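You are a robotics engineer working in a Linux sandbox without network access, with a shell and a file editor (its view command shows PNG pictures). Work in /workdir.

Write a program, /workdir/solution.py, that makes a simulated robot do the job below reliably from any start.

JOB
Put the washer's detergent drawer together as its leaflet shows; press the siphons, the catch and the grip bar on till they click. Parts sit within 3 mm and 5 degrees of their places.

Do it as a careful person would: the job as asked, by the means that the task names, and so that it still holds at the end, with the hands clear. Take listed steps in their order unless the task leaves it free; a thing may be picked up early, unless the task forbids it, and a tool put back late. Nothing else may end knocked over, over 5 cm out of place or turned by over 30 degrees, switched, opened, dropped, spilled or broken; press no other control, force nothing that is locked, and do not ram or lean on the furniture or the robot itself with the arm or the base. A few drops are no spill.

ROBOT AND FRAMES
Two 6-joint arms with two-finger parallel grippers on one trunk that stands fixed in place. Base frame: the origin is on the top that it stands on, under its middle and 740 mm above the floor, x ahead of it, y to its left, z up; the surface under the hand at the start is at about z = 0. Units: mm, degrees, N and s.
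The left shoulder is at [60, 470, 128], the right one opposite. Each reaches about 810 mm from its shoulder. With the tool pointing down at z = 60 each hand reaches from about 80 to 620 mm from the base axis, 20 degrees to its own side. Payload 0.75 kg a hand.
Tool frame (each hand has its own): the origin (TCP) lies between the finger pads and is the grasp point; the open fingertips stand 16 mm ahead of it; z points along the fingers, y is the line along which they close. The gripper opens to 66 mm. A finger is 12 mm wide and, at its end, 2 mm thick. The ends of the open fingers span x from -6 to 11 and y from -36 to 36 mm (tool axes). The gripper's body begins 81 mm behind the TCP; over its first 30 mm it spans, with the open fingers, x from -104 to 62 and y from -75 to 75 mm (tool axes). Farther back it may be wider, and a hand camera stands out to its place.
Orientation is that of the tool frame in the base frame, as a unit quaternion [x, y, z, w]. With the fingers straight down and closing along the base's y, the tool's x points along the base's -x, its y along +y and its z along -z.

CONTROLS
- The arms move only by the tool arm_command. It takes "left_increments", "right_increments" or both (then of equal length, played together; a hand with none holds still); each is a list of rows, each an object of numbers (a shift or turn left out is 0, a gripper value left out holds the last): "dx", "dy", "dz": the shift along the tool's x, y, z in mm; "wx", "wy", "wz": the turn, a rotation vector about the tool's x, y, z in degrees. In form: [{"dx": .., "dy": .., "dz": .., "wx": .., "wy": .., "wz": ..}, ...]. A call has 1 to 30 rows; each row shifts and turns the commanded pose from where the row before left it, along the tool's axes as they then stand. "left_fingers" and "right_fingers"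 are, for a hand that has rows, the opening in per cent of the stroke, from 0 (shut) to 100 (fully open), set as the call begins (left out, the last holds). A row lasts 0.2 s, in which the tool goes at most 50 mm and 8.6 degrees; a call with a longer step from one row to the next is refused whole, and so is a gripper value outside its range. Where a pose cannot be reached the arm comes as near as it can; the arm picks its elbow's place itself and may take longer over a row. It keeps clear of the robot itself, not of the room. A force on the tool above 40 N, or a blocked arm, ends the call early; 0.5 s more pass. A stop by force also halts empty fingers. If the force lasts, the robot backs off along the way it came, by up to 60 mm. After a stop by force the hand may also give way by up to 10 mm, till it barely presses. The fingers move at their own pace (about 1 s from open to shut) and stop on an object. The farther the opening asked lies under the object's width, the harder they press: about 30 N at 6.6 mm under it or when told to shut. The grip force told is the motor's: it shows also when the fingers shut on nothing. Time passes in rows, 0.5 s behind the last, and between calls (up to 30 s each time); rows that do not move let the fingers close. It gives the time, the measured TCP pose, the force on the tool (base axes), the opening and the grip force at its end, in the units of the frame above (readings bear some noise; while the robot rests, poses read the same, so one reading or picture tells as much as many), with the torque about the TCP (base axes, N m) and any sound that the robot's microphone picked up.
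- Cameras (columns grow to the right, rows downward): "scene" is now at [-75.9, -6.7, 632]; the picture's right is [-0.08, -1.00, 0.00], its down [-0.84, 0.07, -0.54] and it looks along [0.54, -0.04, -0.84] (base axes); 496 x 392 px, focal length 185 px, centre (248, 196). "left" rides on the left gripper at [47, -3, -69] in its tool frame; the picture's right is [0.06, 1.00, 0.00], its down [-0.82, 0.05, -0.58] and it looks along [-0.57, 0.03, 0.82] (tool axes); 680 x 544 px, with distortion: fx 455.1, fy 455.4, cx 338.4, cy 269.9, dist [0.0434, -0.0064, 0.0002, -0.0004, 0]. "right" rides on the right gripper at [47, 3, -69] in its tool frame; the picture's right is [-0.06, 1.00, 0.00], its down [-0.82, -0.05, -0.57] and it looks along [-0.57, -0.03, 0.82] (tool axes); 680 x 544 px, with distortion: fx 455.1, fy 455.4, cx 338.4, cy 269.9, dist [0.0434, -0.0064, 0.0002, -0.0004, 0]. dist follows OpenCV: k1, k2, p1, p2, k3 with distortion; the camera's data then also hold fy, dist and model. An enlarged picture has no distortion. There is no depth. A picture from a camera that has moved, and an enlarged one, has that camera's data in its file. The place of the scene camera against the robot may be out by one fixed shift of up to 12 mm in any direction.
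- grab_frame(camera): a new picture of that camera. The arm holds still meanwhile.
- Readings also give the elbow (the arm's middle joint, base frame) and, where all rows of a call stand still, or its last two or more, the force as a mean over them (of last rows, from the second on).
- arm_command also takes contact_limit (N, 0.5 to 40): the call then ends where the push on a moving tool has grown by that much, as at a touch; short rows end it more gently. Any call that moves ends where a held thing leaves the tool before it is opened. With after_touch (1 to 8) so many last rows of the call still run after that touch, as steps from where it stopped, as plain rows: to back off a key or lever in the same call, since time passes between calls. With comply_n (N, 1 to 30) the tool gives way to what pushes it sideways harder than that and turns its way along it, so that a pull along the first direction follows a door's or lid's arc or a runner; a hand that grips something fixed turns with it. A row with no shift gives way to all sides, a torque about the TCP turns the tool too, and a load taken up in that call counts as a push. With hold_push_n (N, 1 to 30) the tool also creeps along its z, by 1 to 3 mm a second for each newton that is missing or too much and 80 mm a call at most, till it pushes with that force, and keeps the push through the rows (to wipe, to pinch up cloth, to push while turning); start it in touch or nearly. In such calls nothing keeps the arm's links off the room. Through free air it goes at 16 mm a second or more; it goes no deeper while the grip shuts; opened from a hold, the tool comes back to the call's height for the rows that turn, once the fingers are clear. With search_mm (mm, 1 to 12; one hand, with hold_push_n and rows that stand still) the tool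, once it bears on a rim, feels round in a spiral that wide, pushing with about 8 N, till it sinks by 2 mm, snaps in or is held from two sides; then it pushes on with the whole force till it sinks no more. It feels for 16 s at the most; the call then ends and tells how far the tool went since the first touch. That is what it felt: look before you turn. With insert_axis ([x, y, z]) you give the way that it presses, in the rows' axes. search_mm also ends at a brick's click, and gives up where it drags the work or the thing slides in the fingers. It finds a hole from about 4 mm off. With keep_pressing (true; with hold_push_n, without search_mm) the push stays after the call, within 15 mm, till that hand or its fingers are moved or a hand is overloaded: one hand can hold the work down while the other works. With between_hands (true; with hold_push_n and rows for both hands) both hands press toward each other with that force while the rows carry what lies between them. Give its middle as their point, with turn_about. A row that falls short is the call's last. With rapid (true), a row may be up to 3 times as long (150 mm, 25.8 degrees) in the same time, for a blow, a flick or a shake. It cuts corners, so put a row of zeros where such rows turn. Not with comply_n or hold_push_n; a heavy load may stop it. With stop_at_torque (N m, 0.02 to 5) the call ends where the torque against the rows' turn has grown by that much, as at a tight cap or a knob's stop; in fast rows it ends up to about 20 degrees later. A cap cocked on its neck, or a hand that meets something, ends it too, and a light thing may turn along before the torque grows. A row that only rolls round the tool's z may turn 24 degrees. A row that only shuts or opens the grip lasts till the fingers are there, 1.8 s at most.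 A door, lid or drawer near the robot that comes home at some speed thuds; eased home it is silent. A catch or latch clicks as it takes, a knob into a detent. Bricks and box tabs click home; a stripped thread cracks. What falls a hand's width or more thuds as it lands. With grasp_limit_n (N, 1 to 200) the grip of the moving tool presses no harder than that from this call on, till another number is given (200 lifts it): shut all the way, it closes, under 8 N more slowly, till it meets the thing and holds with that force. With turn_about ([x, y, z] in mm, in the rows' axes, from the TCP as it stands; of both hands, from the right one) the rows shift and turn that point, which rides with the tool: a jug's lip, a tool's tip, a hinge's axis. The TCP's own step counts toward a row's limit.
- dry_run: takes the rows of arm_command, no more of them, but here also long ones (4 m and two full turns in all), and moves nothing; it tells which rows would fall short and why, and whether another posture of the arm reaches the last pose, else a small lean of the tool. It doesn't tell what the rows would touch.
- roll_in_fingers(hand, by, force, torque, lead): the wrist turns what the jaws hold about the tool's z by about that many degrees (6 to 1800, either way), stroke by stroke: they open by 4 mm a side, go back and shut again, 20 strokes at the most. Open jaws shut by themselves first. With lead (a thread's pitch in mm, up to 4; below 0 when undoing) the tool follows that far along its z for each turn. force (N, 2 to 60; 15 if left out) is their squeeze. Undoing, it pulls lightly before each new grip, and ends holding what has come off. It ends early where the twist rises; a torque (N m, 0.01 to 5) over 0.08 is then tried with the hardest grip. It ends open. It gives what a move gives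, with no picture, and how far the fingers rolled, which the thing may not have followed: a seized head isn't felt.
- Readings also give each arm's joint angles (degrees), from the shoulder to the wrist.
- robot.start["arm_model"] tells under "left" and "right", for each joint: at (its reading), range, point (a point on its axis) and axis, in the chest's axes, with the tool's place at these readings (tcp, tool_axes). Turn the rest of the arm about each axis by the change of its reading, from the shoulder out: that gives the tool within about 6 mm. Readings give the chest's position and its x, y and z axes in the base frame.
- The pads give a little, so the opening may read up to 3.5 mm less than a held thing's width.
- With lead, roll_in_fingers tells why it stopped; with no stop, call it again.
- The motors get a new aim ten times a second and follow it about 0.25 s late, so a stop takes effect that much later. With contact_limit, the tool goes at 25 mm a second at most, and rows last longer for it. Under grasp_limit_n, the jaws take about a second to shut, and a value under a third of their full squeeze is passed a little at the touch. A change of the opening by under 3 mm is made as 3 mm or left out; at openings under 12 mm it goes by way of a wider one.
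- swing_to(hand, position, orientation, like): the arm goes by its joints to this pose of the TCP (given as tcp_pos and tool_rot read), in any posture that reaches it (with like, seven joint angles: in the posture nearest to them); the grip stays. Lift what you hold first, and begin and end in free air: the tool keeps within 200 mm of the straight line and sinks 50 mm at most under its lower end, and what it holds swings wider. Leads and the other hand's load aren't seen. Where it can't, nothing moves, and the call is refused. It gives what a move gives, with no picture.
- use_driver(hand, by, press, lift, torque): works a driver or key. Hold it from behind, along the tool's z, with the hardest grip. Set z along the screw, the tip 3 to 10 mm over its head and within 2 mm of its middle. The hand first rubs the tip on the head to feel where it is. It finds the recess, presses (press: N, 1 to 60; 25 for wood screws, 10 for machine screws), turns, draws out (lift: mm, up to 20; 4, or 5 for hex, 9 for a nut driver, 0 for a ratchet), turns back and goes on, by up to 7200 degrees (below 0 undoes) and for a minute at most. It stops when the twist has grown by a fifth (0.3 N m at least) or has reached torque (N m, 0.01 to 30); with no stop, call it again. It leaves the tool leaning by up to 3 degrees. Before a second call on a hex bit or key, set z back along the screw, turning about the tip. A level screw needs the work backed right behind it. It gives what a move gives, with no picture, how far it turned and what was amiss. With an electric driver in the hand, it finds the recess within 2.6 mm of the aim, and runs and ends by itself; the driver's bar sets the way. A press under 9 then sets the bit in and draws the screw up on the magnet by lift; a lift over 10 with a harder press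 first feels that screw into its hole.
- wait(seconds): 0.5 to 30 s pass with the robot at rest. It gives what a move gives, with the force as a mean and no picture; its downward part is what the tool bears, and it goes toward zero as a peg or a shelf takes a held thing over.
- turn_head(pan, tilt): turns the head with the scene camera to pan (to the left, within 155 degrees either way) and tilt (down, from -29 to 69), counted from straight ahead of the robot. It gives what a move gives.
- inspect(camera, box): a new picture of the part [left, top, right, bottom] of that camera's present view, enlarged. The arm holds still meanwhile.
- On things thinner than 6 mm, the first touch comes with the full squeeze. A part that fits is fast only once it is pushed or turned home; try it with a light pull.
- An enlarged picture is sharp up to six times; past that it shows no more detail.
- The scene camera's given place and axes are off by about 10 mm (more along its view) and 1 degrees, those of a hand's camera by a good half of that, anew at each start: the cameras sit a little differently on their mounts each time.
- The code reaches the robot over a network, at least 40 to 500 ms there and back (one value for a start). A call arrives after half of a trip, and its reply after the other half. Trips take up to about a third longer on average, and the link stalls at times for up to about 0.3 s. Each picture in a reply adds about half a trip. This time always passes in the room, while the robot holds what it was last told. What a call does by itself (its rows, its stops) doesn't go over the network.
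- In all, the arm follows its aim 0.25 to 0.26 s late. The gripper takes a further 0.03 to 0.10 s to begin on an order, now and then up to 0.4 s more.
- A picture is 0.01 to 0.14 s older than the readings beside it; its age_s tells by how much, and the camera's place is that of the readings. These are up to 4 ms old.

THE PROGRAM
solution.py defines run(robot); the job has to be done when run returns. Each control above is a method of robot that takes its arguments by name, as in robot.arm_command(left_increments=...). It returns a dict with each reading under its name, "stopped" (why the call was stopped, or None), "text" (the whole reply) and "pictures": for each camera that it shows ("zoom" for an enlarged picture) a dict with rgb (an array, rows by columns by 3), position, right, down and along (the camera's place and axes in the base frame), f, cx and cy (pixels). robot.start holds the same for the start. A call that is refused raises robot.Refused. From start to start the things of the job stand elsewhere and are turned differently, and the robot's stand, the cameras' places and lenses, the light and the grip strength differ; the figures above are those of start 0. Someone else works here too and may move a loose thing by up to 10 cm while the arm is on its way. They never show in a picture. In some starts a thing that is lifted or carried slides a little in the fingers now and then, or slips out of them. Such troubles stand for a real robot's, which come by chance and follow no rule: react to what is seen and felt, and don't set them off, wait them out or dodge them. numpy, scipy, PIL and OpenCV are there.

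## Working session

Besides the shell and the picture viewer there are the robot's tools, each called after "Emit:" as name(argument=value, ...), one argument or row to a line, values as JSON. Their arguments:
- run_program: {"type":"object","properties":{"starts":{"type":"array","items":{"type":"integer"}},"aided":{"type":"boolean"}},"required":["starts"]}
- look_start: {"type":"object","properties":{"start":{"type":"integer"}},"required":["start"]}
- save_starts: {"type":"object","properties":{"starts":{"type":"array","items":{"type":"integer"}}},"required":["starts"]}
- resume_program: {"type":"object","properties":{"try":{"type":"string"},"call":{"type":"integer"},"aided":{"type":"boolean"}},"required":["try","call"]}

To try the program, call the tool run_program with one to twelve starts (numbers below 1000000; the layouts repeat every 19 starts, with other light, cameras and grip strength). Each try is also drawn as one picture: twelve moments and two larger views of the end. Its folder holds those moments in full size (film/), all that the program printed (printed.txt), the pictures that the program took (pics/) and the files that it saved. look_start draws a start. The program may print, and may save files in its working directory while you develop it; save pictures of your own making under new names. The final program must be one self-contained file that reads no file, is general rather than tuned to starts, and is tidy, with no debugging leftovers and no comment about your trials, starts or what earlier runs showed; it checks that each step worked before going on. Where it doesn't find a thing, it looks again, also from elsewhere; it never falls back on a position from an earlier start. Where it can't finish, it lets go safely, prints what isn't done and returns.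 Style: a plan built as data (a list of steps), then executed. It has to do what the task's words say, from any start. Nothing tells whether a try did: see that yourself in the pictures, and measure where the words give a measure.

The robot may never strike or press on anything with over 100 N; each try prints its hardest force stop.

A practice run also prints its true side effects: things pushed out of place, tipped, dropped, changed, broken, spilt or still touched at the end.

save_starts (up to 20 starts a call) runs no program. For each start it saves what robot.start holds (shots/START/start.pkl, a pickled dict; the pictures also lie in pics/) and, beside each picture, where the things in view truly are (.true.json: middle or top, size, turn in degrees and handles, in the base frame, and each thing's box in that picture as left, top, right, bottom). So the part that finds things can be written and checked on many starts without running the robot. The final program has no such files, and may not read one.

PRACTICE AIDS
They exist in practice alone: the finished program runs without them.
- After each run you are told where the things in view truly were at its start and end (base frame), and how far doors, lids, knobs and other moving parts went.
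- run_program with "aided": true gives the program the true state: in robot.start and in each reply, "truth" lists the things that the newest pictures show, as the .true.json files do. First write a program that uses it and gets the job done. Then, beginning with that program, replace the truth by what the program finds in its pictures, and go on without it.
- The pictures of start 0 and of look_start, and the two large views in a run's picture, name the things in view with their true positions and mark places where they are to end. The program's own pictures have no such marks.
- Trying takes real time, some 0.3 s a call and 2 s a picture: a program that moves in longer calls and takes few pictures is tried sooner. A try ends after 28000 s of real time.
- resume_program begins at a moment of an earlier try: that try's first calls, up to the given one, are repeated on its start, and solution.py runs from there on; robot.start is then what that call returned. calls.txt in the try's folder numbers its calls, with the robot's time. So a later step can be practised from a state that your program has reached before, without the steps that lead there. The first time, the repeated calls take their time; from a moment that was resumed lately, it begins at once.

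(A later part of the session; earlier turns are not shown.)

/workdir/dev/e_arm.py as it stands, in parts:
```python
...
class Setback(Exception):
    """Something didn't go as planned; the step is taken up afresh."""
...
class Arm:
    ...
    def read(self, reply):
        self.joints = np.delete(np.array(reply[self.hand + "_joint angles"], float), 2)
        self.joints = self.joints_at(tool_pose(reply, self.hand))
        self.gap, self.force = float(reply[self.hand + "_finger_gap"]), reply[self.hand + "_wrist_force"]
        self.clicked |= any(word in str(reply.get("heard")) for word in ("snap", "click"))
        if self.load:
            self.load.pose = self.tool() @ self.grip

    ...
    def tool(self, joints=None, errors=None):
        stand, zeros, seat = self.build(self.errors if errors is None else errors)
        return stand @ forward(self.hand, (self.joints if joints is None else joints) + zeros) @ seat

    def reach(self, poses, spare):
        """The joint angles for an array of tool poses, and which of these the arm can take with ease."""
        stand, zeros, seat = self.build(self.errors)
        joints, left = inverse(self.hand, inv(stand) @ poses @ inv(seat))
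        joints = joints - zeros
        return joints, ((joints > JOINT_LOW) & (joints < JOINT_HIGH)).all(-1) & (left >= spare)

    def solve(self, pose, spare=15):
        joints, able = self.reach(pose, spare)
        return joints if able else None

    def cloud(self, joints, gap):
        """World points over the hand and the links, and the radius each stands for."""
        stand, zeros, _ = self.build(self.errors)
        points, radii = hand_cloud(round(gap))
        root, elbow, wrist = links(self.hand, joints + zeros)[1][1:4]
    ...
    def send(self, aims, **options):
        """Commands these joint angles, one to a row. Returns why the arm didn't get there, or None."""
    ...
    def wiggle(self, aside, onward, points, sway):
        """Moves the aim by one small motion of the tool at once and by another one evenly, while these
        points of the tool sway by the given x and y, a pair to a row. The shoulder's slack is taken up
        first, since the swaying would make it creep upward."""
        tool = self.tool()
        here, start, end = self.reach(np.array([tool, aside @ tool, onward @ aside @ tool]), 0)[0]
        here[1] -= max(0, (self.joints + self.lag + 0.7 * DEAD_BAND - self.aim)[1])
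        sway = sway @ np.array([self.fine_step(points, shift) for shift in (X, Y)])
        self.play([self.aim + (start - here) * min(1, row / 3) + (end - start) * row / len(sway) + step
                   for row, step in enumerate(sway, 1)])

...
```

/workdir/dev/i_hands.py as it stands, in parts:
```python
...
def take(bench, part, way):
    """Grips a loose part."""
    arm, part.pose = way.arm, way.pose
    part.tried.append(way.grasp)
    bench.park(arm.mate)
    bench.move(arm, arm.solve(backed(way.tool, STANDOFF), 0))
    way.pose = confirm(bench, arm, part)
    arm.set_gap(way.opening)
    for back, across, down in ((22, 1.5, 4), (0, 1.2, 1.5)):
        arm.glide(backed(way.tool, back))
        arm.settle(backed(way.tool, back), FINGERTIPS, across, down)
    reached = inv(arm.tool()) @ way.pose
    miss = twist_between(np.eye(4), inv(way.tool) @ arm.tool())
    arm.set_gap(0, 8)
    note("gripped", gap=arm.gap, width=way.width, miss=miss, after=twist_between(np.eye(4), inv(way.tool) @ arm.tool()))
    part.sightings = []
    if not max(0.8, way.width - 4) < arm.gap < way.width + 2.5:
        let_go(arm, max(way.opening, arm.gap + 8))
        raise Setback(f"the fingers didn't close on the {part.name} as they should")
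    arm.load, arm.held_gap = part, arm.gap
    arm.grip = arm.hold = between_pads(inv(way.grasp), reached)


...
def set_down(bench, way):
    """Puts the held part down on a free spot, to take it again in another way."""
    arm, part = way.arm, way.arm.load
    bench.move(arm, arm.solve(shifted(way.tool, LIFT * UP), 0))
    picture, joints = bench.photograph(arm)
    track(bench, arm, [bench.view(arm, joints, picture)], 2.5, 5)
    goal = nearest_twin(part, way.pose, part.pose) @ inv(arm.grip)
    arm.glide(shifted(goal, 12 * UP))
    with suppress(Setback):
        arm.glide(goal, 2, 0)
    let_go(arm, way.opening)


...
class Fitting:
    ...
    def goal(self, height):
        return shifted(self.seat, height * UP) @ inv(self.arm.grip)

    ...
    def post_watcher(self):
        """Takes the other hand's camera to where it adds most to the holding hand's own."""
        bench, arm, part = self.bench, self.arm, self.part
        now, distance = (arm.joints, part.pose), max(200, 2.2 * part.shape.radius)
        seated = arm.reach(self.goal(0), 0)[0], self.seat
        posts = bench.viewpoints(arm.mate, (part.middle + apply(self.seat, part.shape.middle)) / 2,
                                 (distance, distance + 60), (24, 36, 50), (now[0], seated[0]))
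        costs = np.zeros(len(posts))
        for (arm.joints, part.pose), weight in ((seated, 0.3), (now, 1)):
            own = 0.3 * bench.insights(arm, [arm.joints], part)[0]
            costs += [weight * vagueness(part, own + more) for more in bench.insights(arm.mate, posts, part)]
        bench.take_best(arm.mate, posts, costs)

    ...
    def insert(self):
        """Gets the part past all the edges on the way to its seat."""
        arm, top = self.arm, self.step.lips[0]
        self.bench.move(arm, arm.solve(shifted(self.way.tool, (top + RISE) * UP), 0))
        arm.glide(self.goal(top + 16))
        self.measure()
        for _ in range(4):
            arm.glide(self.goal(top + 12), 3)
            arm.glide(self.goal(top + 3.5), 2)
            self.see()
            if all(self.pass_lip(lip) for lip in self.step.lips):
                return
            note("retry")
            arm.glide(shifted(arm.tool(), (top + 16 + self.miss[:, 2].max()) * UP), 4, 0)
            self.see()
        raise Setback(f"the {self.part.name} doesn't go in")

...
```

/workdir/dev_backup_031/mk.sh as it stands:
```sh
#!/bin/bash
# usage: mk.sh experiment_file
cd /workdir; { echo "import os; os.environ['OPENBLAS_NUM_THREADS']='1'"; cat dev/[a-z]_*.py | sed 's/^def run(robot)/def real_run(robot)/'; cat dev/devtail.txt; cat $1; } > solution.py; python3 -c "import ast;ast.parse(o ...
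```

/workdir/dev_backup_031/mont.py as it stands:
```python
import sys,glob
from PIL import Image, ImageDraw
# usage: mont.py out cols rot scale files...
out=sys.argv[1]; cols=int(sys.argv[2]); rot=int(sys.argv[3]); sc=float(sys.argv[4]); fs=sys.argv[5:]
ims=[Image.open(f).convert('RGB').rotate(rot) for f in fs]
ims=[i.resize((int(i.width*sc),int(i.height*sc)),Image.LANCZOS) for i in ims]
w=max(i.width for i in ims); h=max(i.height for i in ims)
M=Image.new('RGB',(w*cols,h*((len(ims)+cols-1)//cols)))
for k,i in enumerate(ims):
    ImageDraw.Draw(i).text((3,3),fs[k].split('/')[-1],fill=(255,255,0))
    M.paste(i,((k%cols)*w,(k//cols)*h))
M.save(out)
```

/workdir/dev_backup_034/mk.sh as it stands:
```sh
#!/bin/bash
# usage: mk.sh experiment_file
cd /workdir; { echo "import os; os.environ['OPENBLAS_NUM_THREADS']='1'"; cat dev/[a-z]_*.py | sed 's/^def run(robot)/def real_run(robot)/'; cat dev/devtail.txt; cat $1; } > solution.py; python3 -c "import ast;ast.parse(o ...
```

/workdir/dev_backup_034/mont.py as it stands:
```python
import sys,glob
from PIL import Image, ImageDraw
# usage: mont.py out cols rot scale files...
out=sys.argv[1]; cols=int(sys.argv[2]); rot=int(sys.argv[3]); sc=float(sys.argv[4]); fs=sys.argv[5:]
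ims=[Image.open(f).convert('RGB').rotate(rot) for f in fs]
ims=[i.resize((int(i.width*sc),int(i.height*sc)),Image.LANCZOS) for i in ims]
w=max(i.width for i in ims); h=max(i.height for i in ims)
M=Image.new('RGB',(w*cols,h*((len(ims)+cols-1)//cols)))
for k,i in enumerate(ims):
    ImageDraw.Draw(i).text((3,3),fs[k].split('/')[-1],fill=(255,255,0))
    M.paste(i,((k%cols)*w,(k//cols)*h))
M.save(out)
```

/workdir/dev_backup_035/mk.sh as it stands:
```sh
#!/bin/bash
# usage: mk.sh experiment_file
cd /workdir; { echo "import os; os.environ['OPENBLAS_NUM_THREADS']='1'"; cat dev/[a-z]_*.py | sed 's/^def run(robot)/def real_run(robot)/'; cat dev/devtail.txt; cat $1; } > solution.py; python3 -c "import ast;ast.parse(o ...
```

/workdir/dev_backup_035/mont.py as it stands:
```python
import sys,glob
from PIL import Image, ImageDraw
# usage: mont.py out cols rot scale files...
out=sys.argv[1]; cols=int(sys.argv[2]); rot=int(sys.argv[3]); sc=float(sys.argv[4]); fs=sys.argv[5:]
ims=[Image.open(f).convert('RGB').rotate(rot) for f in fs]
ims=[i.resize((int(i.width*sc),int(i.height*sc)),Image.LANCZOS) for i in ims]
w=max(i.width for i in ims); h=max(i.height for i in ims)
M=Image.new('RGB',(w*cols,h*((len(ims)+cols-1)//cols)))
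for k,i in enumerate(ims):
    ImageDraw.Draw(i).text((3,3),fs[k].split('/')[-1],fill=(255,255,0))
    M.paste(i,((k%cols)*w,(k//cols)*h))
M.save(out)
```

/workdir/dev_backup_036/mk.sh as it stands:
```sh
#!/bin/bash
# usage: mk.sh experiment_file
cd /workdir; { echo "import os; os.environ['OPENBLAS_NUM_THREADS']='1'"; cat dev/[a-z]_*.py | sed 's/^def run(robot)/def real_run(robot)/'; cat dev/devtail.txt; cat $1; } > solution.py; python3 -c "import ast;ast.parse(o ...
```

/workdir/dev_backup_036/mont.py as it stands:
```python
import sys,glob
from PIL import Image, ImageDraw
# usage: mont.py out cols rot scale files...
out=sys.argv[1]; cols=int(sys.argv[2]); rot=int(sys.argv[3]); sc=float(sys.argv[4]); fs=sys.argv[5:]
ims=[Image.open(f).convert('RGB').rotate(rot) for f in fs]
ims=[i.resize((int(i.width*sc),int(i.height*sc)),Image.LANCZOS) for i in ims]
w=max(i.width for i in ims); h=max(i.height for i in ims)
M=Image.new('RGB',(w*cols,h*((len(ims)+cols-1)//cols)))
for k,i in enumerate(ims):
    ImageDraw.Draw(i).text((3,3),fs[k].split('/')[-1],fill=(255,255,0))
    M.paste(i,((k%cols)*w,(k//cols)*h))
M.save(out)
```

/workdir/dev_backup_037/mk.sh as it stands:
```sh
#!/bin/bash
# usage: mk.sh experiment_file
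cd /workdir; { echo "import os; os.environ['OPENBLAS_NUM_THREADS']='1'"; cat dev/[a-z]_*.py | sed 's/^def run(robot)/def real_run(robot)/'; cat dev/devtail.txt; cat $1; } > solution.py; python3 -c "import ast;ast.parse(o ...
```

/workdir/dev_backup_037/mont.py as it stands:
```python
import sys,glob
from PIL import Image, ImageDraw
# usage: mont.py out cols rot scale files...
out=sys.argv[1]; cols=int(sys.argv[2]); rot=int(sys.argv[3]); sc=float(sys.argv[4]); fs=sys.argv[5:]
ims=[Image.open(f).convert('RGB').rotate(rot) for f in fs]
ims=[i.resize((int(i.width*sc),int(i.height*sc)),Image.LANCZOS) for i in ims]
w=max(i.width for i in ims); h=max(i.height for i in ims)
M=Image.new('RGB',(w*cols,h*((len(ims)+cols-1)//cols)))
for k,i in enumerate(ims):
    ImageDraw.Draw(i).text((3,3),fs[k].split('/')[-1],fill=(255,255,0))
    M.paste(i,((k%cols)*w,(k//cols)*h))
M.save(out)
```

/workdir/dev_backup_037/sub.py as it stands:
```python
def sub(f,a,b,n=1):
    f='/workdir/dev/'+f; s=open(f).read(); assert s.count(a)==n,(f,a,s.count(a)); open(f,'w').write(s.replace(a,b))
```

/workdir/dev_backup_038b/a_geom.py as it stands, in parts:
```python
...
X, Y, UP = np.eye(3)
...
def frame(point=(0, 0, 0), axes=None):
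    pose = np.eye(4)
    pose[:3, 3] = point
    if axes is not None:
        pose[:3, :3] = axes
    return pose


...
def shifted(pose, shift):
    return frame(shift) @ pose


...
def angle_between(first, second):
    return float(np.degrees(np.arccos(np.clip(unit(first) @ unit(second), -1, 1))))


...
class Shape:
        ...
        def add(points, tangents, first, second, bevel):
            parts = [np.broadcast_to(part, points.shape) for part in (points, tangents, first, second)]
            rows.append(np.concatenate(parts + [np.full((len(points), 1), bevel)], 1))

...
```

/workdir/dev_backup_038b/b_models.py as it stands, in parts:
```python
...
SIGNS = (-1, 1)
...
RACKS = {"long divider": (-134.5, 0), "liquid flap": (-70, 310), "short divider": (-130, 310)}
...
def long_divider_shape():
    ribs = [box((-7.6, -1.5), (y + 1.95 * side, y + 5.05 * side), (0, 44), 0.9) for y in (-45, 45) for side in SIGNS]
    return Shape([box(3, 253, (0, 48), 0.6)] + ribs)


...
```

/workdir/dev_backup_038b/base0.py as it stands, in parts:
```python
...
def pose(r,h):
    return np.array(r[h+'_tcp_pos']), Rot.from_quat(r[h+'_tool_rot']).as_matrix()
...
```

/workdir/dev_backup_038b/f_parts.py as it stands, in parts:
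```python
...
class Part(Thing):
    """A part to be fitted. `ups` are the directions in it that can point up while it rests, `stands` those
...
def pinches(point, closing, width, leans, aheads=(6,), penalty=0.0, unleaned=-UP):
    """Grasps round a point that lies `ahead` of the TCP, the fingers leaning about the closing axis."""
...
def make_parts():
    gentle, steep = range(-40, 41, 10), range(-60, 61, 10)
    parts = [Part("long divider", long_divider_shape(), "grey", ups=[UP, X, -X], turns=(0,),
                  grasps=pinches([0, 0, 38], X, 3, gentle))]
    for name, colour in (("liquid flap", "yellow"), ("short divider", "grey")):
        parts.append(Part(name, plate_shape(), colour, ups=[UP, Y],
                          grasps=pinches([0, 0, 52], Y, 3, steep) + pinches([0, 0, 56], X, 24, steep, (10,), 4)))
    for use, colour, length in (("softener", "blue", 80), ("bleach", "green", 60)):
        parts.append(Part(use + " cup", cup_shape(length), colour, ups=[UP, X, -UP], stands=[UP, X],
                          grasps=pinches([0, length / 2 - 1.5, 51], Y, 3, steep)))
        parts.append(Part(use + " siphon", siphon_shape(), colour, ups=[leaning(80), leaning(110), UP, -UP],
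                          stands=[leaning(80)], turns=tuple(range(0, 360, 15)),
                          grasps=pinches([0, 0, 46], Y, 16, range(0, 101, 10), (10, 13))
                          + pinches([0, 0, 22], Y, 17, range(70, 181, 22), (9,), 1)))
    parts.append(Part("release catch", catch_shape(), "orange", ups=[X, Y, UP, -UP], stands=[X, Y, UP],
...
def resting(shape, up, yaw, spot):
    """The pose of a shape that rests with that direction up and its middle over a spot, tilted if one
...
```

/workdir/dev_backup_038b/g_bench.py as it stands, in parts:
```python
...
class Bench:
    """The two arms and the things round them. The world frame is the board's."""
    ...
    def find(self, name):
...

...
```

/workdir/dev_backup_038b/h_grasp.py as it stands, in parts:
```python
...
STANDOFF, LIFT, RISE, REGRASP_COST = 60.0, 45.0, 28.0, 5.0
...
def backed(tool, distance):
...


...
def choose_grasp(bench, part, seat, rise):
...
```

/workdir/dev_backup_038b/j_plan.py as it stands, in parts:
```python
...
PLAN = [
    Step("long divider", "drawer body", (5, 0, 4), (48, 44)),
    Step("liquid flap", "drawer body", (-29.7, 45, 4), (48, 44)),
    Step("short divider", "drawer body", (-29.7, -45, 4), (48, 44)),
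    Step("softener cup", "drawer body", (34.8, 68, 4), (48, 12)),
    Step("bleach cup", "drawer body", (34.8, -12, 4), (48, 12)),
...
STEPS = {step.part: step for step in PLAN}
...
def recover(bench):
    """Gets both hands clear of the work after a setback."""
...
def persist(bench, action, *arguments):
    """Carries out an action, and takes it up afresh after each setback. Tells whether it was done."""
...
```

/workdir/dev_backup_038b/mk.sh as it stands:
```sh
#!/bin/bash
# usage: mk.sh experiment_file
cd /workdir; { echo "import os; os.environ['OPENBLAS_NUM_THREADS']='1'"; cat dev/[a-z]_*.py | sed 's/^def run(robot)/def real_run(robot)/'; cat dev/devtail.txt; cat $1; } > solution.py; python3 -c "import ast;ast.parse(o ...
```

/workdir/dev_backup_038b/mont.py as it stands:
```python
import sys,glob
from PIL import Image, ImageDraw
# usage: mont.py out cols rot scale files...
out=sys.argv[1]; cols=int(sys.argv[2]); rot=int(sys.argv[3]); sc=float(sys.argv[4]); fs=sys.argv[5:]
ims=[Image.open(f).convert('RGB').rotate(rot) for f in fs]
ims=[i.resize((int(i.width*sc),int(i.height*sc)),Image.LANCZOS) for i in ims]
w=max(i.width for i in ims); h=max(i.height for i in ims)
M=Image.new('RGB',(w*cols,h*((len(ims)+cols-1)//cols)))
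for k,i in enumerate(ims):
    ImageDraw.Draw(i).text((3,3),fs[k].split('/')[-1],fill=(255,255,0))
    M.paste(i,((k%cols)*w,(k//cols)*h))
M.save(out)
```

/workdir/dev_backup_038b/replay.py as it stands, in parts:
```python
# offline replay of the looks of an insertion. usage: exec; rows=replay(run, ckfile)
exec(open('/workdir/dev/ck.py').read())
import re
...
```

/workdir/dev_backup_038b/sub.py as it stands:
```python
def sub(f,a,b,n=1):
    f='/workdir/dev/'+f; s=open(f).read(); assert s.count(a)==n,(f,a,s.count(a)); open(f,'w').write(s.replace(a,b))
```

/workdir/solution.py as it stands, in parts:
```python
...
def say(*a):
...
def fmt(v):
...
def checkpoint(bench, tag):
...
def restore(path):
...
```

```bash
cd /workdir && python3 dev/sm.py 037 | cut -c1-200 | grep -v "^  survey" | head -120; ls dev/*.txt; python3 dev/sm.py 036_start67 | head -8 | cut -c1-200
```

```text
== 037_start69 [2419 5858s] C
  long divider     @43 L.73 L.76 P(l,30/30) p.81 G-1.1 61 53 48 45 42 39 2~-1 C.91[0.6 0.4]
  liquid flap      @90 L.77 L.68 P(l,20/20) p.79 G-0.8 64 53 48 47 44 41 2 -0 C.89[0.5 0.3]
  short divider    @141 L.84 L.86 P(l,40/40) p.86 G-1.1 
     !@156 STOPPED inject short divider [-131.3 310.4 86.9]
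       
     !@158 SETBACK why=the short divider has slipped out of the fingers
       L.81 L.85 P(l,40/40) p.80 G-0.8 63 54 49 47 42 40 8 0 C.88[0.8 0.1]
  softener cup     @213 L.87 L.88 P(r,34/50) f.00 p.92 G-0.8 
     !@232 STOPPED inject softener cup [36.8 65.6 145.5]
       <thud> 
     !@234 SETBACK why=the softener cup has slipped out of the fingers
       L.56 L.51 L.55 s L.64 L.43 L.47 L.65 L.65 L.65 
     !@265 SETBACK why=the softener cup can't be made out
       L.65 L.79 
     !@271 SETBACK why=no grasp takes the softener cup to its place
       L.75 L.90 L.79 P(l,41/40) p.91 G-0.8 63 51 45 w 19 12 9 2 1 C.86[0.9 0.2]
  bleach cup       @324 L.86 L.88 P(r,30/30) p.41 
     !@331 SETBACK why=the bleach cup isn't where it was
       L.83 L.70 P(r,30/30) p.88 G-0.8 
     !@346 STOPPED inject bleach cup [34.3 -15.6 167.9]
       
     !@348 SETBACK why=the bleach cup has slipped out of the fingers
       L.80 L.81
  softener siphon  @356 L.82 L.83 P(r,40/40) p.83 G-1.6 40 34 27 +9 <snap> +16 +22 C.88[0.1 0.6]
  bleach siphon    @397 s s s s s s s s s s s s s s s s s s s s 
     !@441 SETBACK why=the bleach siphon is nowhere to be seen
       s s s s s s s s s s s s s s s s s s s s 
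     !@484 SETBACK why=the bleach siphon is nowhere to be seen
       s s s s s s s s s s s s s s s s s s s s 
     !@528 SETBACK why=the bleach siphon is nowhere to be seen
       s s s s s s s s s s s s s s s s s s s s 
     !@571 SETBACK why=the bleach siphon is nowhere to be seen
       s s s s s s s s s s s s s s s s s s s s 
     !@614 SETBACK why=the bleach siphon is nowhere to be seen
       s s s s s s s s s s s s s s s s s s s s 
     !@657 SETBACK why=the bleach siphon is nowhere to be seen
       
     !@657 FAILED bleach siphon
      
  release catch    @659 L.84 L.77 P(r,38/40) p.62 G-1.0 
     !@678 STOPPED inject release catch [37.5 -88.1 96.3]
       
     !@680 SETBACK why=the release catch has slipped out of the fingers
       L.60 L.13 s s s s s s s s s s s s s s s s s s s s L.69 L.71 L.12 s s s s s s s s s s s s s s s s s s s s L.52 L.13 s s s s s s s s s s s s s s s s s s s s L.56 L.47 
     !@842 SETBACK why=the release catch can't be made out
       L.46 L.10 s s s s s s s s s s s s s s s s s s s s L.55 L.61 L.26 s s s s s s s s s s s s s s s s s s s s L.56 L.44 L.17 s s s s s s s s s s s s s s s s s s s s L.48 
     !@992 SETBACK why=the release catch can't be made out
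       L.54 L.13 s s s s s s s s s s s s s s s s s s s s L.62 L.62 L.71 L.11 s s s s s s s s s s s s s s s s s s s s L.70 L.07 s s s s s s s s s s s s s s s s s s s s L.54 
     !@1144 SETBACK why=the release catch can't be made out
       L.54 L.12 s s s s s s s s s s s s s s s s s s s s L.50 L.45 L.08 s s s s s s s s s s s s s s s s s s s s L.53 L.15 s s s s s s s s s s s s s s s s s s s s L.53 L.45 
     !@1299 SETBACK why=the release catch can't be made out
       L.45 L.10 s s s s s s s s s s s s s s s s s s s s L.57 L.44 L.09 s s s s s s s s s s s s s s s s s s s s L.46 L.56 L.47 s s s s s s s s s s s s s s s s s s s s L.46 
     !@1449 SETBACK why=the release catch can't be made out
       
     !@1449 FAILED release catch
      
  front panel      @1451 L.76 L.91 P(l,10/10) p.87 G-0.8 
     !@1465 STOPPED inject front panel [85.7 255.1 151.4]
       <thud> 
     !@1467 SETBACK why=the front panel has slipped out of the fingers
       L.87 L.85 P(l*,42/45) p.89 G-1.1 L.85 L.80 P(l,0/0) p.88 G-0.8 63 56 50 46 2 0 C.89[0.1 0.3]
  grip bar         @1539 L.65 L.64 L.66 L.64 L.66 L.76 L.64 L.71 P(l,12/10) p.63 G-0.6 25 12 
     !@1581 STOPPED inject grip bar [-0.16 142.6 94.5]
       
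     !@1583 SETBACK why=the grip bar has slipped out of the fingers
       L.57 L.44 L.65 L.12 s s s s s s s s s s s s s s s s s s s s L.69 L.67 L.26 s s s s s s s s s s s s s s s s s s s s L.25 s s s s s s s s s s s s s s s s s s s s L.08 
     !@1736 SETBACK why=the grip bar can't be made out
       s s s s s s s s s s s s s s s s s s s s L.54 L.28 s s s s s s s s s s s s s s s s s s s s L.38 L.23 s s s s s s s s s s s s s s s s s s s s L.71 L.67 L.25 s s s s s s s s s s s s s s s s s s s 
     !@1930 SETBACK why=the grip bar can't be made out
       s s s s s s s s s s s s s s s s s s s s L.68 L.10 s s s s s s s s s s s s s s s s s s s s L.13 s s s s s s s s s s s s s s s s s s s s L.46 L.44 L.70 L.07 s s s s s s s s s s s s s s s s s s s 
     !@2117 SETBACK why=the grip bar is nowhere to be seen
       s s s s s s s s s s s s s s s s s s s s L.60 L.15 s s s s s s s s s s s s s s s s s s s s L.51 L.58 L.54 s s s s s s s s s s s s s s s s s s s s L.57 L.43 L.57 s s s s s s s s s s s s s s s s s
     !@2309 SETBACK why=the grip bar is nowhere to be seen
       s s s s s s s s s s s s s s s s s s s s f.55 L.27 s s s s s s s L.08 s s s s s s s s s s s s s s s s s s s s L.72 L.72 
     !@2417 SETBACK why=no grasp takes the grip bar to its place
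       
     !@2417 FAILED grip bar
      
== 037_start70 [578 1312s] CH
  long divider     @43 L.72 L.87 P(r,30/30) p.93 G-1.1 62~59 51 45 41 2 1 C.85[0.6 0.1]
  liquid flap      @85 L.73 L.67 P(l,10/10) p.90 G-0.7 61 53 47 44 38 4 1 C.82[0.6 0.4]
  short divider    @132 L.82 L.81 P(l,40/40) p.87 G-0.7 60 54 47 45 41 8 0 C.89[0.6 0.1]
  softener cup     @182 L.82 L.85 P(r,30/30) p.83 G-0.7 56 45 43 18 19 24 19 20 15 12 5 1 C.68[1.1 0.1]
  bleach cup       @247 L.86 L.90 P(r,30/30) p.50 G-0.7 w 65 w 54 w 48 w 46 w 39 w 20 w 14~11 9 4 0 C.76[1.1 0.1]
  softener siphon  @301 L.81 L.79 P(r,38/40) p.75 G-1.6 
     !@318 STOPPED inject softener siphon [175.8 -382.9 38.9]
       
     !@320 SETBACK why=the softener siphon has slipped out of the fingers
       L.79 L.86 P(r,39/40) p.76 G-1.6 44 34 28 26 +9 <snap> +16 +22 C.73[0.1 0.4]
  bleach siphon    @366 L.83 L.83 P(r,40/40) p.80 G-1.6 48 34 29 26 +9 +16 <snap> +22 C.84[0.1 0.3]
  release catch    @411 L.81 L.81 P(l*,11/10) f.51 p.83 G-1.2 L.83 L.81 P(r,51/40) p.51 G-1.2 w 26 w 15 w 11 w 7 +9 +16 <snap> +22 C.69[0.6 0.2]
  front panel      @485 L.85 L.83 P(l,10/10) p.81 G-1.1 
     !@504 STOPPED inject front panel [2.36 139.8 119.5]
       
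     !@506 SETBACK why=the front panel has slipped out of the fingers
       L.84 L.63 L.88 L.64 L.57 L.36 L.44 s L.87 L.86
  grip bar         @533 L.55 L.73 L.73 P(l,11/10) p.86 G-0.8 30 12 7 3 +9 <snap> +16 +22 C.85[0.4 0.6]
== 037_start71 [608 1492s] CH
  long divider     @43 L.75 L.77 P(r,30/30) p.82 G-0.9 57 52 46 42 36 4 -0 C.79[0.5 0.6]
  liquid flap      @89 L.74 L.71 P(l,10/10) p.80 G-0.7 65 51 45 41 -1 C.83[0.9 0.5]
  short divider    @129 L.76 L.82 P(l,40/40) p.81 G-0.9 61 50 44 39 5 0 C.84[0.5 0.2]
  softener cup     @172 L.88 L.90 P(r,45/50) p.86 G-0.9 
     !@187 STOPPED inject softener cup [172.3 -296.3 68.9]
       
     !@189 SETBACK why=the softener cup has slipped out of the fingers
       L.83 L.86 P(r,36/40) p.73 G-0.9 61 53 48 43 23 14 9 -0 C.61[1.2 0.1]
  bleach cup       @242 L.86 L.89 P(r,30/30) p.81 G-0.9 62 54 48 45 20 10 9 2 0 C.69[0.9 0.1]
  softener siphon  @295 L.78 L.76 P(r,42/40) p.85 G-1.3 40 36 31 27 +9 +16 <snap> +22 C.83[0.2 0.4]
  bleach siphon    @342 L.68 L.69 P(r,44/50) p.75 G-1.3 w 39 w 36 34 w 32 w 29 w 26 +9 +16 <snap> +22 C.61[0.1 0.1]
  release catch    @394 L.86 L.81 P(r,49/40) p.76 G-0.9 
     !@413 STOPPED inject release catch [12.5 -107.1 153.4]
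       
     !@415 SETBACK why=the release catch has slipped out of the fingers
       L.59 L.63 L.70 
     !@424 SETBACK why=no grasp takes the release catch to its place
       L.69 L.76 
     !@428 SETBACK why=no grasp takes the release catch to its place
       L.79 L.70 
     !@432 SETBACK why=no grasp takes the release catch to its place
dev/devtail.txt
dev/drops.txt
dev/full.txt
dev/plan_test.txt
dev/t_servo.txt
== 036_start67 [638 1421s] CH
  survey           s s s s s s s s
  long divider     @43 L.72 L.83 P(l,30/30) p.81 G-1.0 
     !@56 STOPPED stopped in row 9 (left hand): the held thing left the tool; the commanded pose is now the measured one
       
     !@57 SETBACK why=the long divider has slipped out of the fingers
       L.52 L.51 L.60 L.68 P(r,30/30) p.87 G-1.0 57 52 46 43 38 3 -0 C.80[0.7 0.5]
  liquid flap      @113 L.72 L.64 L.68 P(l,10/10) p.89 G-0.7 58 52 47 45 41 3 0 C.90[1.0 0.2]
```

```bash
cd /workdir && ls runs | head -30 | tr '\n' ' '; ls runs/001*/pics | head -40; ls /tmp/*leaf* pics 2>/dev/null | head -20
```

```text
002_start0 003_start0 004_start0 005_start0 006_start0 007_start0 008_start1 009_start0 009_start1 009_start10 009_start12 009_start15 009_start18 009_start2 009_start3 009_start4 009_start5 009_start7 009_start9 010_start0 010_start1 010_start2 010_start3 011_start0 011_start2 012_start0 013_start0 014_start0 014_start1 014_start2 pics:ls: cannot access 'runs/001*/pics': No such file or directory
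```

```bash
cd /workdir && ls runs/002_start0/pics runs/003_start0/pics | head -60; head -30 runs/002_start0/calls.txt | cut -c1-150
```

```text
runs/002_start0/pics:
000_left.json
000_left.png
000_right.json
000_right.png
000_scene.json
000_scene.png
003_scene.json
003_scene.png
004_zoom.json
004_zoom.png
005_zoom.json
005_zoom.png
006_zoom.json
006_zoom.png
007_zoom.json
007_zoom.png
008_zoom.json
008_zoom.png

runs/003_start0/pics:
000_left.json
000_left.png
000_right.json
000_right.png
000_scene.json
000_scene.png
003_scene.json
003_scene.png
004_zoom.json
004_zoom.png
005_zoom.json
005_zoom.png
006_zoom.json
006_zoom.png
007_zoom.json
007_zoom.png
008_zoom.json
008_zoom.png
012_left.json
012_left.png
013_zoom.json
013_zoom.png
1 2.3 s arm_command
2 4.0 s arm_command
3 4.3 s grab_frame
4 4.9 s inspect
5 5.3 s inspect
6 5.8 s inspect
7 6.3 s inspect
8 6.8 s inspect
```

```bash
cd /workdir && python3 dev/mont.py /tmp/m.png 4 0 0.5 runs/002_start0/pics/00[4-8]_zoom.png $(ls runs/003_start0/pics/*.png | tail -7); ls runs/004_start0/pics | tr '\n' ' '
```

```text
000_left.json 000_left.png 000_right.json 000_right.png 000_scene.json 000_scene.png 004_left.json 004_left.png 006_zoom.json 006_zoom.png 007_zoom.json 007_zoom.png 008_zoom.json 008_zoom.png 009_zoom.json 009_zoom.png 011_left.json 011_left.png 012_zoom.json 012_zoom.png 016_left.json 016_left.png 017_zoom.json 017_zoom.png 018_zoom.json 018_zoom.png 019_zoom.json 019_zoom.png 020_zoom.json 020_zoom.png 022_left.json 022_left.png 023_zoom.json 023_zoom.png 
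```

View /tmp/m.png

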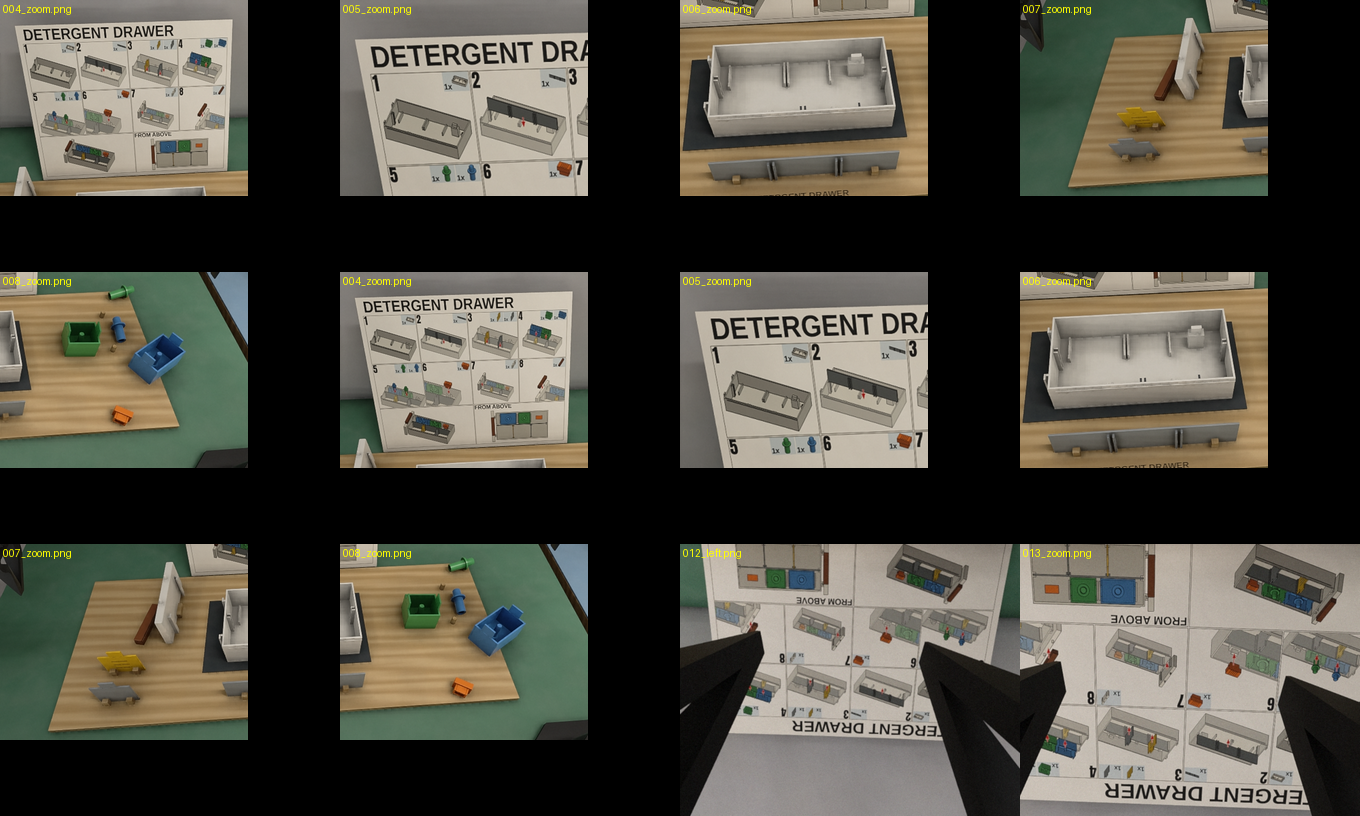

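```bash
cd /workdir && cat dev/drops.txt; for d in runs/037_*; do echo == $d; grep -E "inject|FAILED" $d/dev.txt | cut -c1-100; done
```

```text
def dev_run(robot):
    rng = np.random.default_rng(int(abs(robot.start['left_tcp_pos'][0]) * 1000 + robot.start['pictures']['left']['rgb'].sum()) % 2**31)
    todo = {s.part: int(rng.integers(4, 62)) for s in PLAN if rng.random() < 0.45}
    say('DROPS', todo)
    _send = Arm.send
    def send(s, aims, **o):
        if s.load and s.load.name in todo and not o:
            n = todo[s.load.name]
            if n >= len(aims): todo[s.load.name] -= len(aims)
            else:
                del todo[s.load.name]
                if n: _send(s, aims[:n])
                say('STOPPED inject', s.load.name, fmt(s.load.middle))
                pose = s.load.pose
                _send(s, [s.aim] * 3, **{s.hand + '_fingers': min(100, (s.gap + 12) / .66)})
                _send(s, [s.aim] * 6, **{s.hand + '_fingers': 0})
                return None
        return _send(s, aims, **o)
    Arm.send = send
    b = Bench(robot)
    if persist(b, Bench.survey):
        checkpoint(b, 'survey'); failed = set()
        for step in PLAN:
            if step.host in failed or 'long divider' in failed: continue
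            say('STEP', step.part)
            if not persist(b, do_step, step):
                print('FAILED', step.part); say('FAILED', step.part); failed.add(step.part); persist(b, withdraw)
            checkpoint(b, step.part.replace(' ', '_'))
        persist(b, withdraw)
== runs/037_start69
[156 376s] STOPPED inject short divider [-131.3 310.4 86.9]
[232 566s] STOPPED inject softener cup [36.8 65.6 145.5]
[346 853s] STOPPED inject bleach cup [34.3 -15.6 167.9]
[657 1533s] FAILED bleach siphon
[678 1588s] STOPPED inject release catch [37.5 -88.1 96.3]
[1449 3518s] FAILED release catch
[1465 3562s] STOPPED inject front panel [85.7 255.1 151.4]
[1581 3838s] STOPPED inject grip bar [-0.16 142.6 94.5]
[2417 5844s] FAILED grip bar
== runs/037_start70
[318 710s] STOPPED inject softener siphon [175.8 -382.9 38.9]
[504 1134s] STOPPED inject front panel [2.36 139.8 119.5]
== runs/037_start71
[187 461s] STOPPED inject softener cup [172.3 -296.3 68.9]
[413 1010s] STOPPED inject release catch [12.5 -107.1 153.4]
[440 1100s] FAILED release catch
[475 1196s] STOPPED inject front panel [17.5 186.2 134.0]
== runs/037_start72
[61 180s] STOPPED inject long divider [-131.2 -1.04 77.0]
[86 246s] FAILED long divider
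== runs/037_start73
[55 142s] STOPPED inject long divider [-138.9 0.59 56.2]
[252 588s] STOPPED inject softener cup [95.2 -244.8 82.7]
[399 921s] STOPPED inject softener siphon [105.0 -137.7 159.4]
[499 1152s] STOPPED inject bleach siphon [44.9 -30.9 169.6]
[589 1360s] STOPPED inject release catch [-80.0 -334.3 132.9]
[662 1534s] STOPPED inject front panel [-0.62 141.4 101.9]
[708 1664s] STOPPED inject grip bar [-0.47 148.0 187.5]
[1191 2804s] FAILED grip bar
== runs/037_start74
[60 150s] STOPPED inject long divider [-93.7 3.13 133.0]
[88 211s] FAILED long divider
== runs/037_start75
[68 167s] STOPPED inject long divider [0.79 -0.26 87.2]
[381 932s] FAILED long divider
== runs/037_start76
[144 330s] STOPPED inject short divider [-40.4 96.6 171.9]
[391 952s] FAILED short divider
[408 1000s] STOPPED inject softener cup [45.1 12.9 271.3]
[413 1010s] FAILED softener cup
[547 1303s] FAILED bleach cup
[645 1528s] FAILED release catch
== runs/037_start77
[60 149s] STOPPED inject long divider [2.55 -0.63 105.1]
[268 671s] FAILED long divider
== runs/037_start78
[57 160s] STOPPED inject long divider [-103.1 -6.0 102.5]
[94 248s] FAILED long divider
== runs/037_start79
[55 147s] STOPPED inject long divider [-5.7 1.27 115.4]
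[607 1583s] FAILED long divider
== runs/037_start80
[56 146s] STOPPED inject long divider [-65.4 17.6 134.0]
[101 253s] FAILED long divider
```

```bash
cd /workdir && for s in 72 74 78 80; do python3 dev/sm.py 037_start$s | cut -c1-160 | head -12; done; for s in 72 74 78 80; do ls runs/037_start$s/*locate.jpg | sed -n '3,4p'; done > /tmp/l.txt; python3 dev/mont.py /tmp/m.png 4 0 0.55 $(cat /tmp/l.txt)
```

```text
== 037_start72 [87 255s] CHEC
  survey           s s s s s s s s
  long divider     @45 L.74 L.73 P(r,30/30) p.87 G-1.1 
     !@61 STOPPED inject long divider [-131.2 -1.04 77.0]
       
     !@63 SETBACK why=the long divider has slipped out of the fingers
       L.66 L.87 
     !@70 SETBACK why=no grasp takes the long divider to its place
       L.89 L.90 
     !@74 SETBACK why=no grasp takes the long divider to its place
       L.88 L.89 
     !@78 SETBACK why=no grasp takes the long divider to its place
== 037_start74 [90 222s] CHEC
  survey           s s s s s s s s
  long divider     @45 L.70 L.77 P(r,20/20) p.84 G-1.2 
     !@60 STOPPED inject long divider [-93.7 3.13 133.0]
       
     !@62 SETBACK why=the long divider has slipped out of the fingers
       L.78 L.63 L.77 
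     !@72 SETBACK why=no grasp takes the long divider to its place
       L.90 L.88 
     !@76 SETBACK why=no grasp takes the long divider to its place
       L.83 L.85 
     !@80 SETBACK why=no grasp takes the long divider to its place
== 037_start78 [96 258s] CHEC
  survey           s s s s s s s s
  long divider     @43 L.75 L.85 P(r,30/30) p.84 G-1.1 
     !@57 STOPPED inject long divider [-103.1 -6.0 102.5]
       
     !@59 SETBACK why=the long divider has slipped out of the fingers
       L.60 f.51 L.51 f.00 L.51 f.00 L.53 s L.78 L.71 
     !@77 SETBACK why=no grasp takes the long divider to its place
       L.95 L.86 
     !@82 SETBACK why=no grasp takes the long divider to its place
       L.90 L.89 
     !@86 SETBACK why=no grasp takes the long divider to its place
== 037_start80 [103 262s] CHE
  survey           s s s s s s s s
  long divider     @43 L.76 L.78 P(l,30/30) p.83 G-1.2 
     !@56 STOPPED inject long divider [-65.4 17.6 134.0]
       
     !@58 SETBACK why=the long divider has slipped out of the fingers
       L.67 L.09 s s s s L.60 L.66 L.75 
     !@82 SETBACK why=no grasp takes the long divider to its place
       L.74 L.65 L.65 
     !@89 SETBACK why=no grasp takes the long divider to its place
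       L.71 L.72 
     !@93 SETBACK why=no grasp takes the long divider to its place
```

View /tmp/m.png

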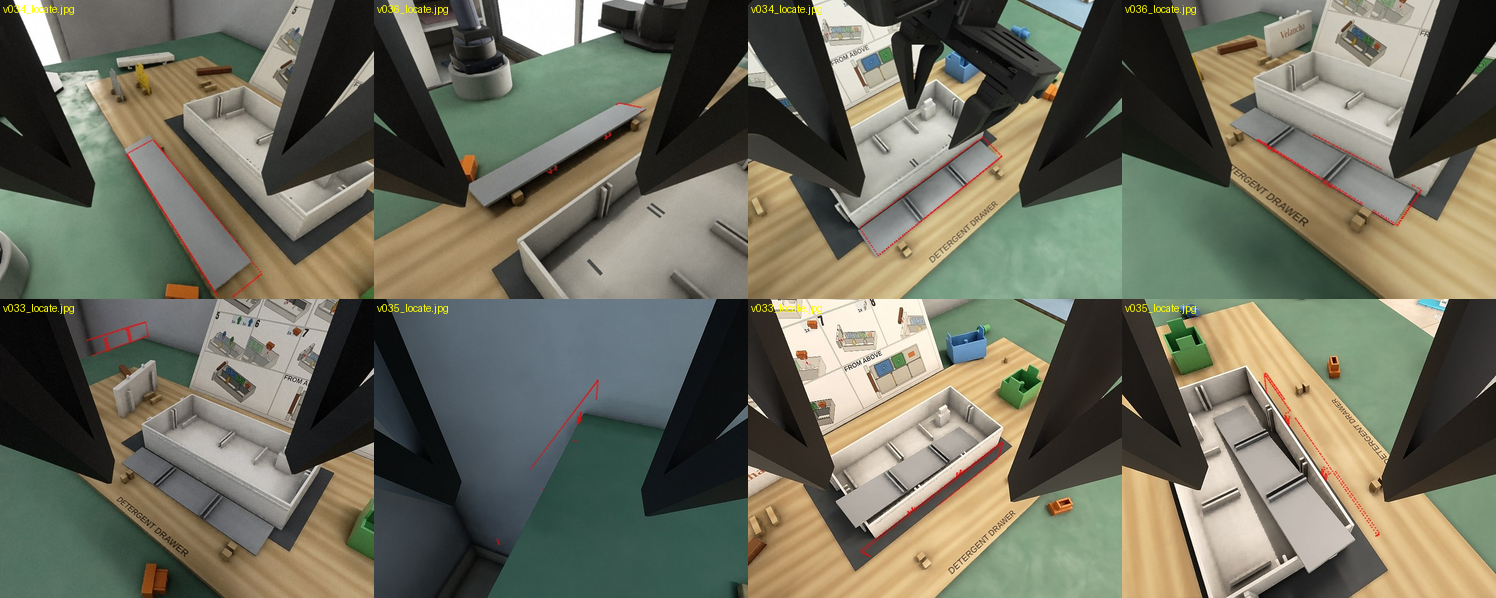

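```bash
cd /workdir && python3 - <<'EOF'
exec(open('dev/sub.py').read())
sub('f_parts.py','''    parts = [Part("long divider", long_divider_shape(), "grey", ups=[UP, X, -X], turns=(0,),
                  grasps=pinches([0, 0, 38], X, 3, gentle))]
''','''    by_ribs = [grasp for side in SIGNS for grasp in pinches([-7, 45 * side, 36], Y, 10.1, (-35, -45, -55), (15,), 3)]
    parts = [Part("long divider", long_divider_shape(), "grey", ups=[UP, X, -X], turns=(0,),
                  grasps=pinches([0, 0, 38], X, 3, gentle) + by_ribs)]
''')
sub('e_arm.py','''    def solve(self, pose, spare=15):
        joints, able = self.reach(pose, spare)
        return joints if able else None
''','''    def solve(self, pose, spare=15):
        """The joint angles for a tool pose, or None if the arm can't take it with ease."""
        joints, able = self.reach(pose, spare)
        return joints if able else None

    def angles(self, pose):
        return self.reach(pose, 0)[0]
''')
sub('e_arm.py','self.reach(np.array([tool, aside @ tool, onward @ aside @ tool]), 0)[0]','self.angles(np.array([tool, aside @ tool, onward @ aside @ tool]))')
sub('i_hands.py','arm.solve(backed(way.tool, STANDOFF), 0)','arm.angles(backed(way.tool, STANDOFF))')
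sub('i_hands.py','arm.solve(shifted(way.tool, LIFT * UP), 0)','arm.angles(shifted(way.tool, LIFT * UP))')
sub('i_hands.py','arm.solve(shifted(self.way.tool, (top + RISE) * UP), 0)','arm.angles(shifted(self.way.tool, (top + RISE) * UP))')
sub('i_hands.py','arm.reach(self.goal(0), 0)[0]','arm.angles(self.goal(0))')
EOF
grep -n "solve(" dev/[a-z]_*.py | grep -v linalg | cut -c1-170
cat > /tmp/flat.py <<'EOF'
exec(open('/workdir/dev/ck.py').read())
b=restore('/workdir/runs/039_start95/ck_survey.pkl')
def tr(name,pose,tag):
    p=b.parts[name]; old=p.pose; p.pose=pose; st=STEPS[name]; t=time.time()
    try:
        a,c=choose_grasp(b,p,b.find(st.host).pose@frame(st.seat),st.lips[0]+RISE)
        print(name,tag,a.arm.hand,a.width,'final',c.final,'leans %.0f %.0f'%(angle_between(a.tool[:3,2],-UP),angle_between(c.tool[:3,2],-UP)),'tight %.1f %.1f'%(a.tightness,c.tightness),'open',a.opening,c.opening,'%.0fs'%(time.time()-t))
    except Setback as e: print(name,tag,e)
    p.pose=old
p=b.parts['long divider']
tr('long divider',p.pose,'rack')
for yaw in (0,180,20):
    for x in (-97,-200): tr('long divider',resting(p.shape,-X,yaw,(x,0)),'ribs up %d %d'%(yaw,x))
b.parts['long divider'].pose=b.body.pose@frame(STEPS['long divider'].seat)
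for n,spot in (('liquid flap',(-70,265)),('liquid flap',(-30,350)),('short divider',(-130,360))):
    for yaw in range(0,360,60): tr(n,resting(b.parts[n].shape,Y,yaw,spot),'flat %d'%yaw)
EOF
python3 /tmp/flat.py
```

```text
dev/e_arm.py:90:    def solve(self, pose, spare=15):
dev/e_arm.py:189:        path = [self.solve(blend(start, goal, share), 2)
dev/g_bench.py:218:            joints = arm.solve(camera @ inv(arm.mount))
dev/g_bench.py:229:            joints = arm.solve(gaze(target, distance, azimuth, elevation) @ inv(arm.mount))
dev/i_hands.py:48:    goals = [goal for goal in goals if arm.solve(goal, 5) is not None]
dev/i_hands.py:50:        arm.glide(next((goal for goal in goals if bench.room(arm, arm.solve(goal, 5)) > 8), goals[-1]), 7)
dev/j_plan.py:43:            note("plan", part=part.name, hand=bench.origin.arm.hand, final=bench.errand.final, leans=[angle_between(w.tool[:3, 2], -UP) for w in (bench.o
long divider rack left 3 final True leans 30 30 tight 0.0 0.0 open 25 25 0s
long divider ribs up 0 -97 no grasp takes the long divider to its place
long divider ribs up 0 -200 left 10.1 final True leans 34 45 tight 1.8 1.8 open 24.1 24.1 0s
long divider ribs up 180 -97 left 10.1 final True leans 45 45 tight 1.9 1.8 open 24.1 24.1 0s
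long divider ribs up 180 -200 no grasp takes the long divider to its place
long divider ribs up 20 -97 no grasp takes the long divider to its place
long divider ribs up 20 -200 left 10.1 final True leans 40 45 tight 1.8 1.8 open 24.1 24.1 0s
liquid flap flat 0 no grasp takes the liquid flap to its place
liquid flap flat 60 no grasp takes the liquid flap to its place
liquid flap flat 120 no grasp takes the liquid flap to its place
liquid flap flat 180 no grasp takes the liquid flap to its place
liquid flap flat 240 no grasp takes the liquid flap to its place
liquid flap flat 300 no grasp takes the liquid flap to its place
liquid flap flat 0 no grasp takes the liquid flap to its place
liquid flap flat 60 no grasp takes the liquid flap to its place
liquid flap flat 120 no grasp takes the liquid flap to its place
liquid flap flat 180 no grasp takes the liquid flap to its place
liquid flap flat 240 no grasp takes the liquid flap to its place
liquid flap flat 300 no grasp takes the liquid flap to its place
short divider flat 0 no grasp takes the short divider to its place
short divider flat 60 no grasp takes the short divider to its place
short divider flat 120 no grasp takes the short divider to its place
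short divider flat 180 no grasp takes the short divider to its place
short divider flat 240 no grasp takes the short divider to its place
short divider flat 300 no grasp takes the short divider to its place
```

```bash
cd /workdir && python3 - <<'EOF'
exec(open('dev/sub.py').read())
sub('f_parts.py','pinches([0, 0, 56], X, 24, steep, (10,), 4)','pinches([0, 0, 56], X, 24, steep, (16,), 4)')
EOF
python3 /tmp/flat.py | tail -18
```

```text
liquid flap flat 0 no grasp takes the liquid flap to its place
liquid flap flat 60 no grasp takes the liquid flap to its place
liquid flap flat 120 no grasp takes the liquid flap to its place
liquid flap flat 180 left 24 final True leans 30 60 tight 3.6 0.0 open 33 46 0s
liquid flap flat 240 no grasp takes the liquid flap to its place
liquid flap flat 300 left 24 final True leans 50 40 tight 1.8 0.0 open 33 46 0s
liquid flap flat 0 no grasp takes the liquid flap to its place
liquid flap flat 60 no grasp takes the liquid flap to its place
liquid flap flat 120 left 24 final True leans 30 60 tight 2.8 0.0 open 33 46 0s
liquid flap flat 180 left 24 final True leans 30 60 tight 2.8 0.0 open 33 46 0s
liquid flap flat 240 left 24 final True leans 30 60 tight 2.8 0.0 open 33 46 0s
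liquid flap flat 300 no grasp takes the liquid flap to its place
short divider flat 0 left 24 final True leans 30 60 tight 3.6 0.0 open 33 46 0s
short divider flat 60 no grasp takes the short divider to its place
short divider flat 120 left 24 final True leans 30 60 tight 2.8 0.0 open 33 46 0s
short divider flat 180 left 24 final True leans 30 60 tight 2.8 0.0 open 33 46 0s
short divider flat 240 no grasp takes the short divider to its place
short divider flat 300 no grasp takes the short divider to its place
```

```bash
cd /workdir && cat > dev/drops2.txt <<'EOF'
def dev_run(robot):
    global lift, ATTEMPTS
    ATTEMPTS = 4
    rng = np.random.default_rng(int(abs(robot.start['left_tcp_pos'][0]) * 1000 + robot.start['pictures']['left']['rgb'].sum()) % 2**31)
    odds = {'long divider': 0.4, 'liquid flap': 1, 'short divider': 1, 'front panel': 1, 'grip bar': 1}
    todo = {s.part for s in PLAN if rng.random() < odds.get(s.part, 0.5)}
    say('DROPS', todo)
    _lift = lift
    def lift(bench, s, least):
        _lift(bench, s, least)
        if s.load and s.load.name in todo and least == LIFT:
            todo.discard(s.load.name)
            say('STOPPED inject', s.load.name, fmt(s.load.middle))
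            s.send([s.aim] * 3, **{s.hand + '_fingers': min(100, (s.gap + 12) / .66)})
            s.send([s.aim] * 6, **{s.hand + '_fingers': 0})
            part, s.load = s.load, None
            recover(bench)
            checkpoint(bench, 'dropped_' + part.name.replace(' ', '_'))
            raise Setback('dropped')
    b = Bench(robot)
    if persist(b, Bench.survey):
        checkpoint(b, 'survey'); failed = set()
        for step in PLAN:
            if step.host in failed or ('long divider' in failed and step.part in RACKS): continue
            say('STEP', step.part)
            if not persist(b, do_step, step):
                print('FAILED', step.part); say('FAILED', step.part); failed.add(step.part); persist(b, withdraw)
            checkpoint(b, step.part.replace(' ', '_'))
        persist(b, withdraw)
EOF
dev/mk.sh dev/drops2.txt; df -h /workdir | tail -1; du -sh runs
```

```text
/dev/vda        252G   22G   60G  27% /
19G	runs
```

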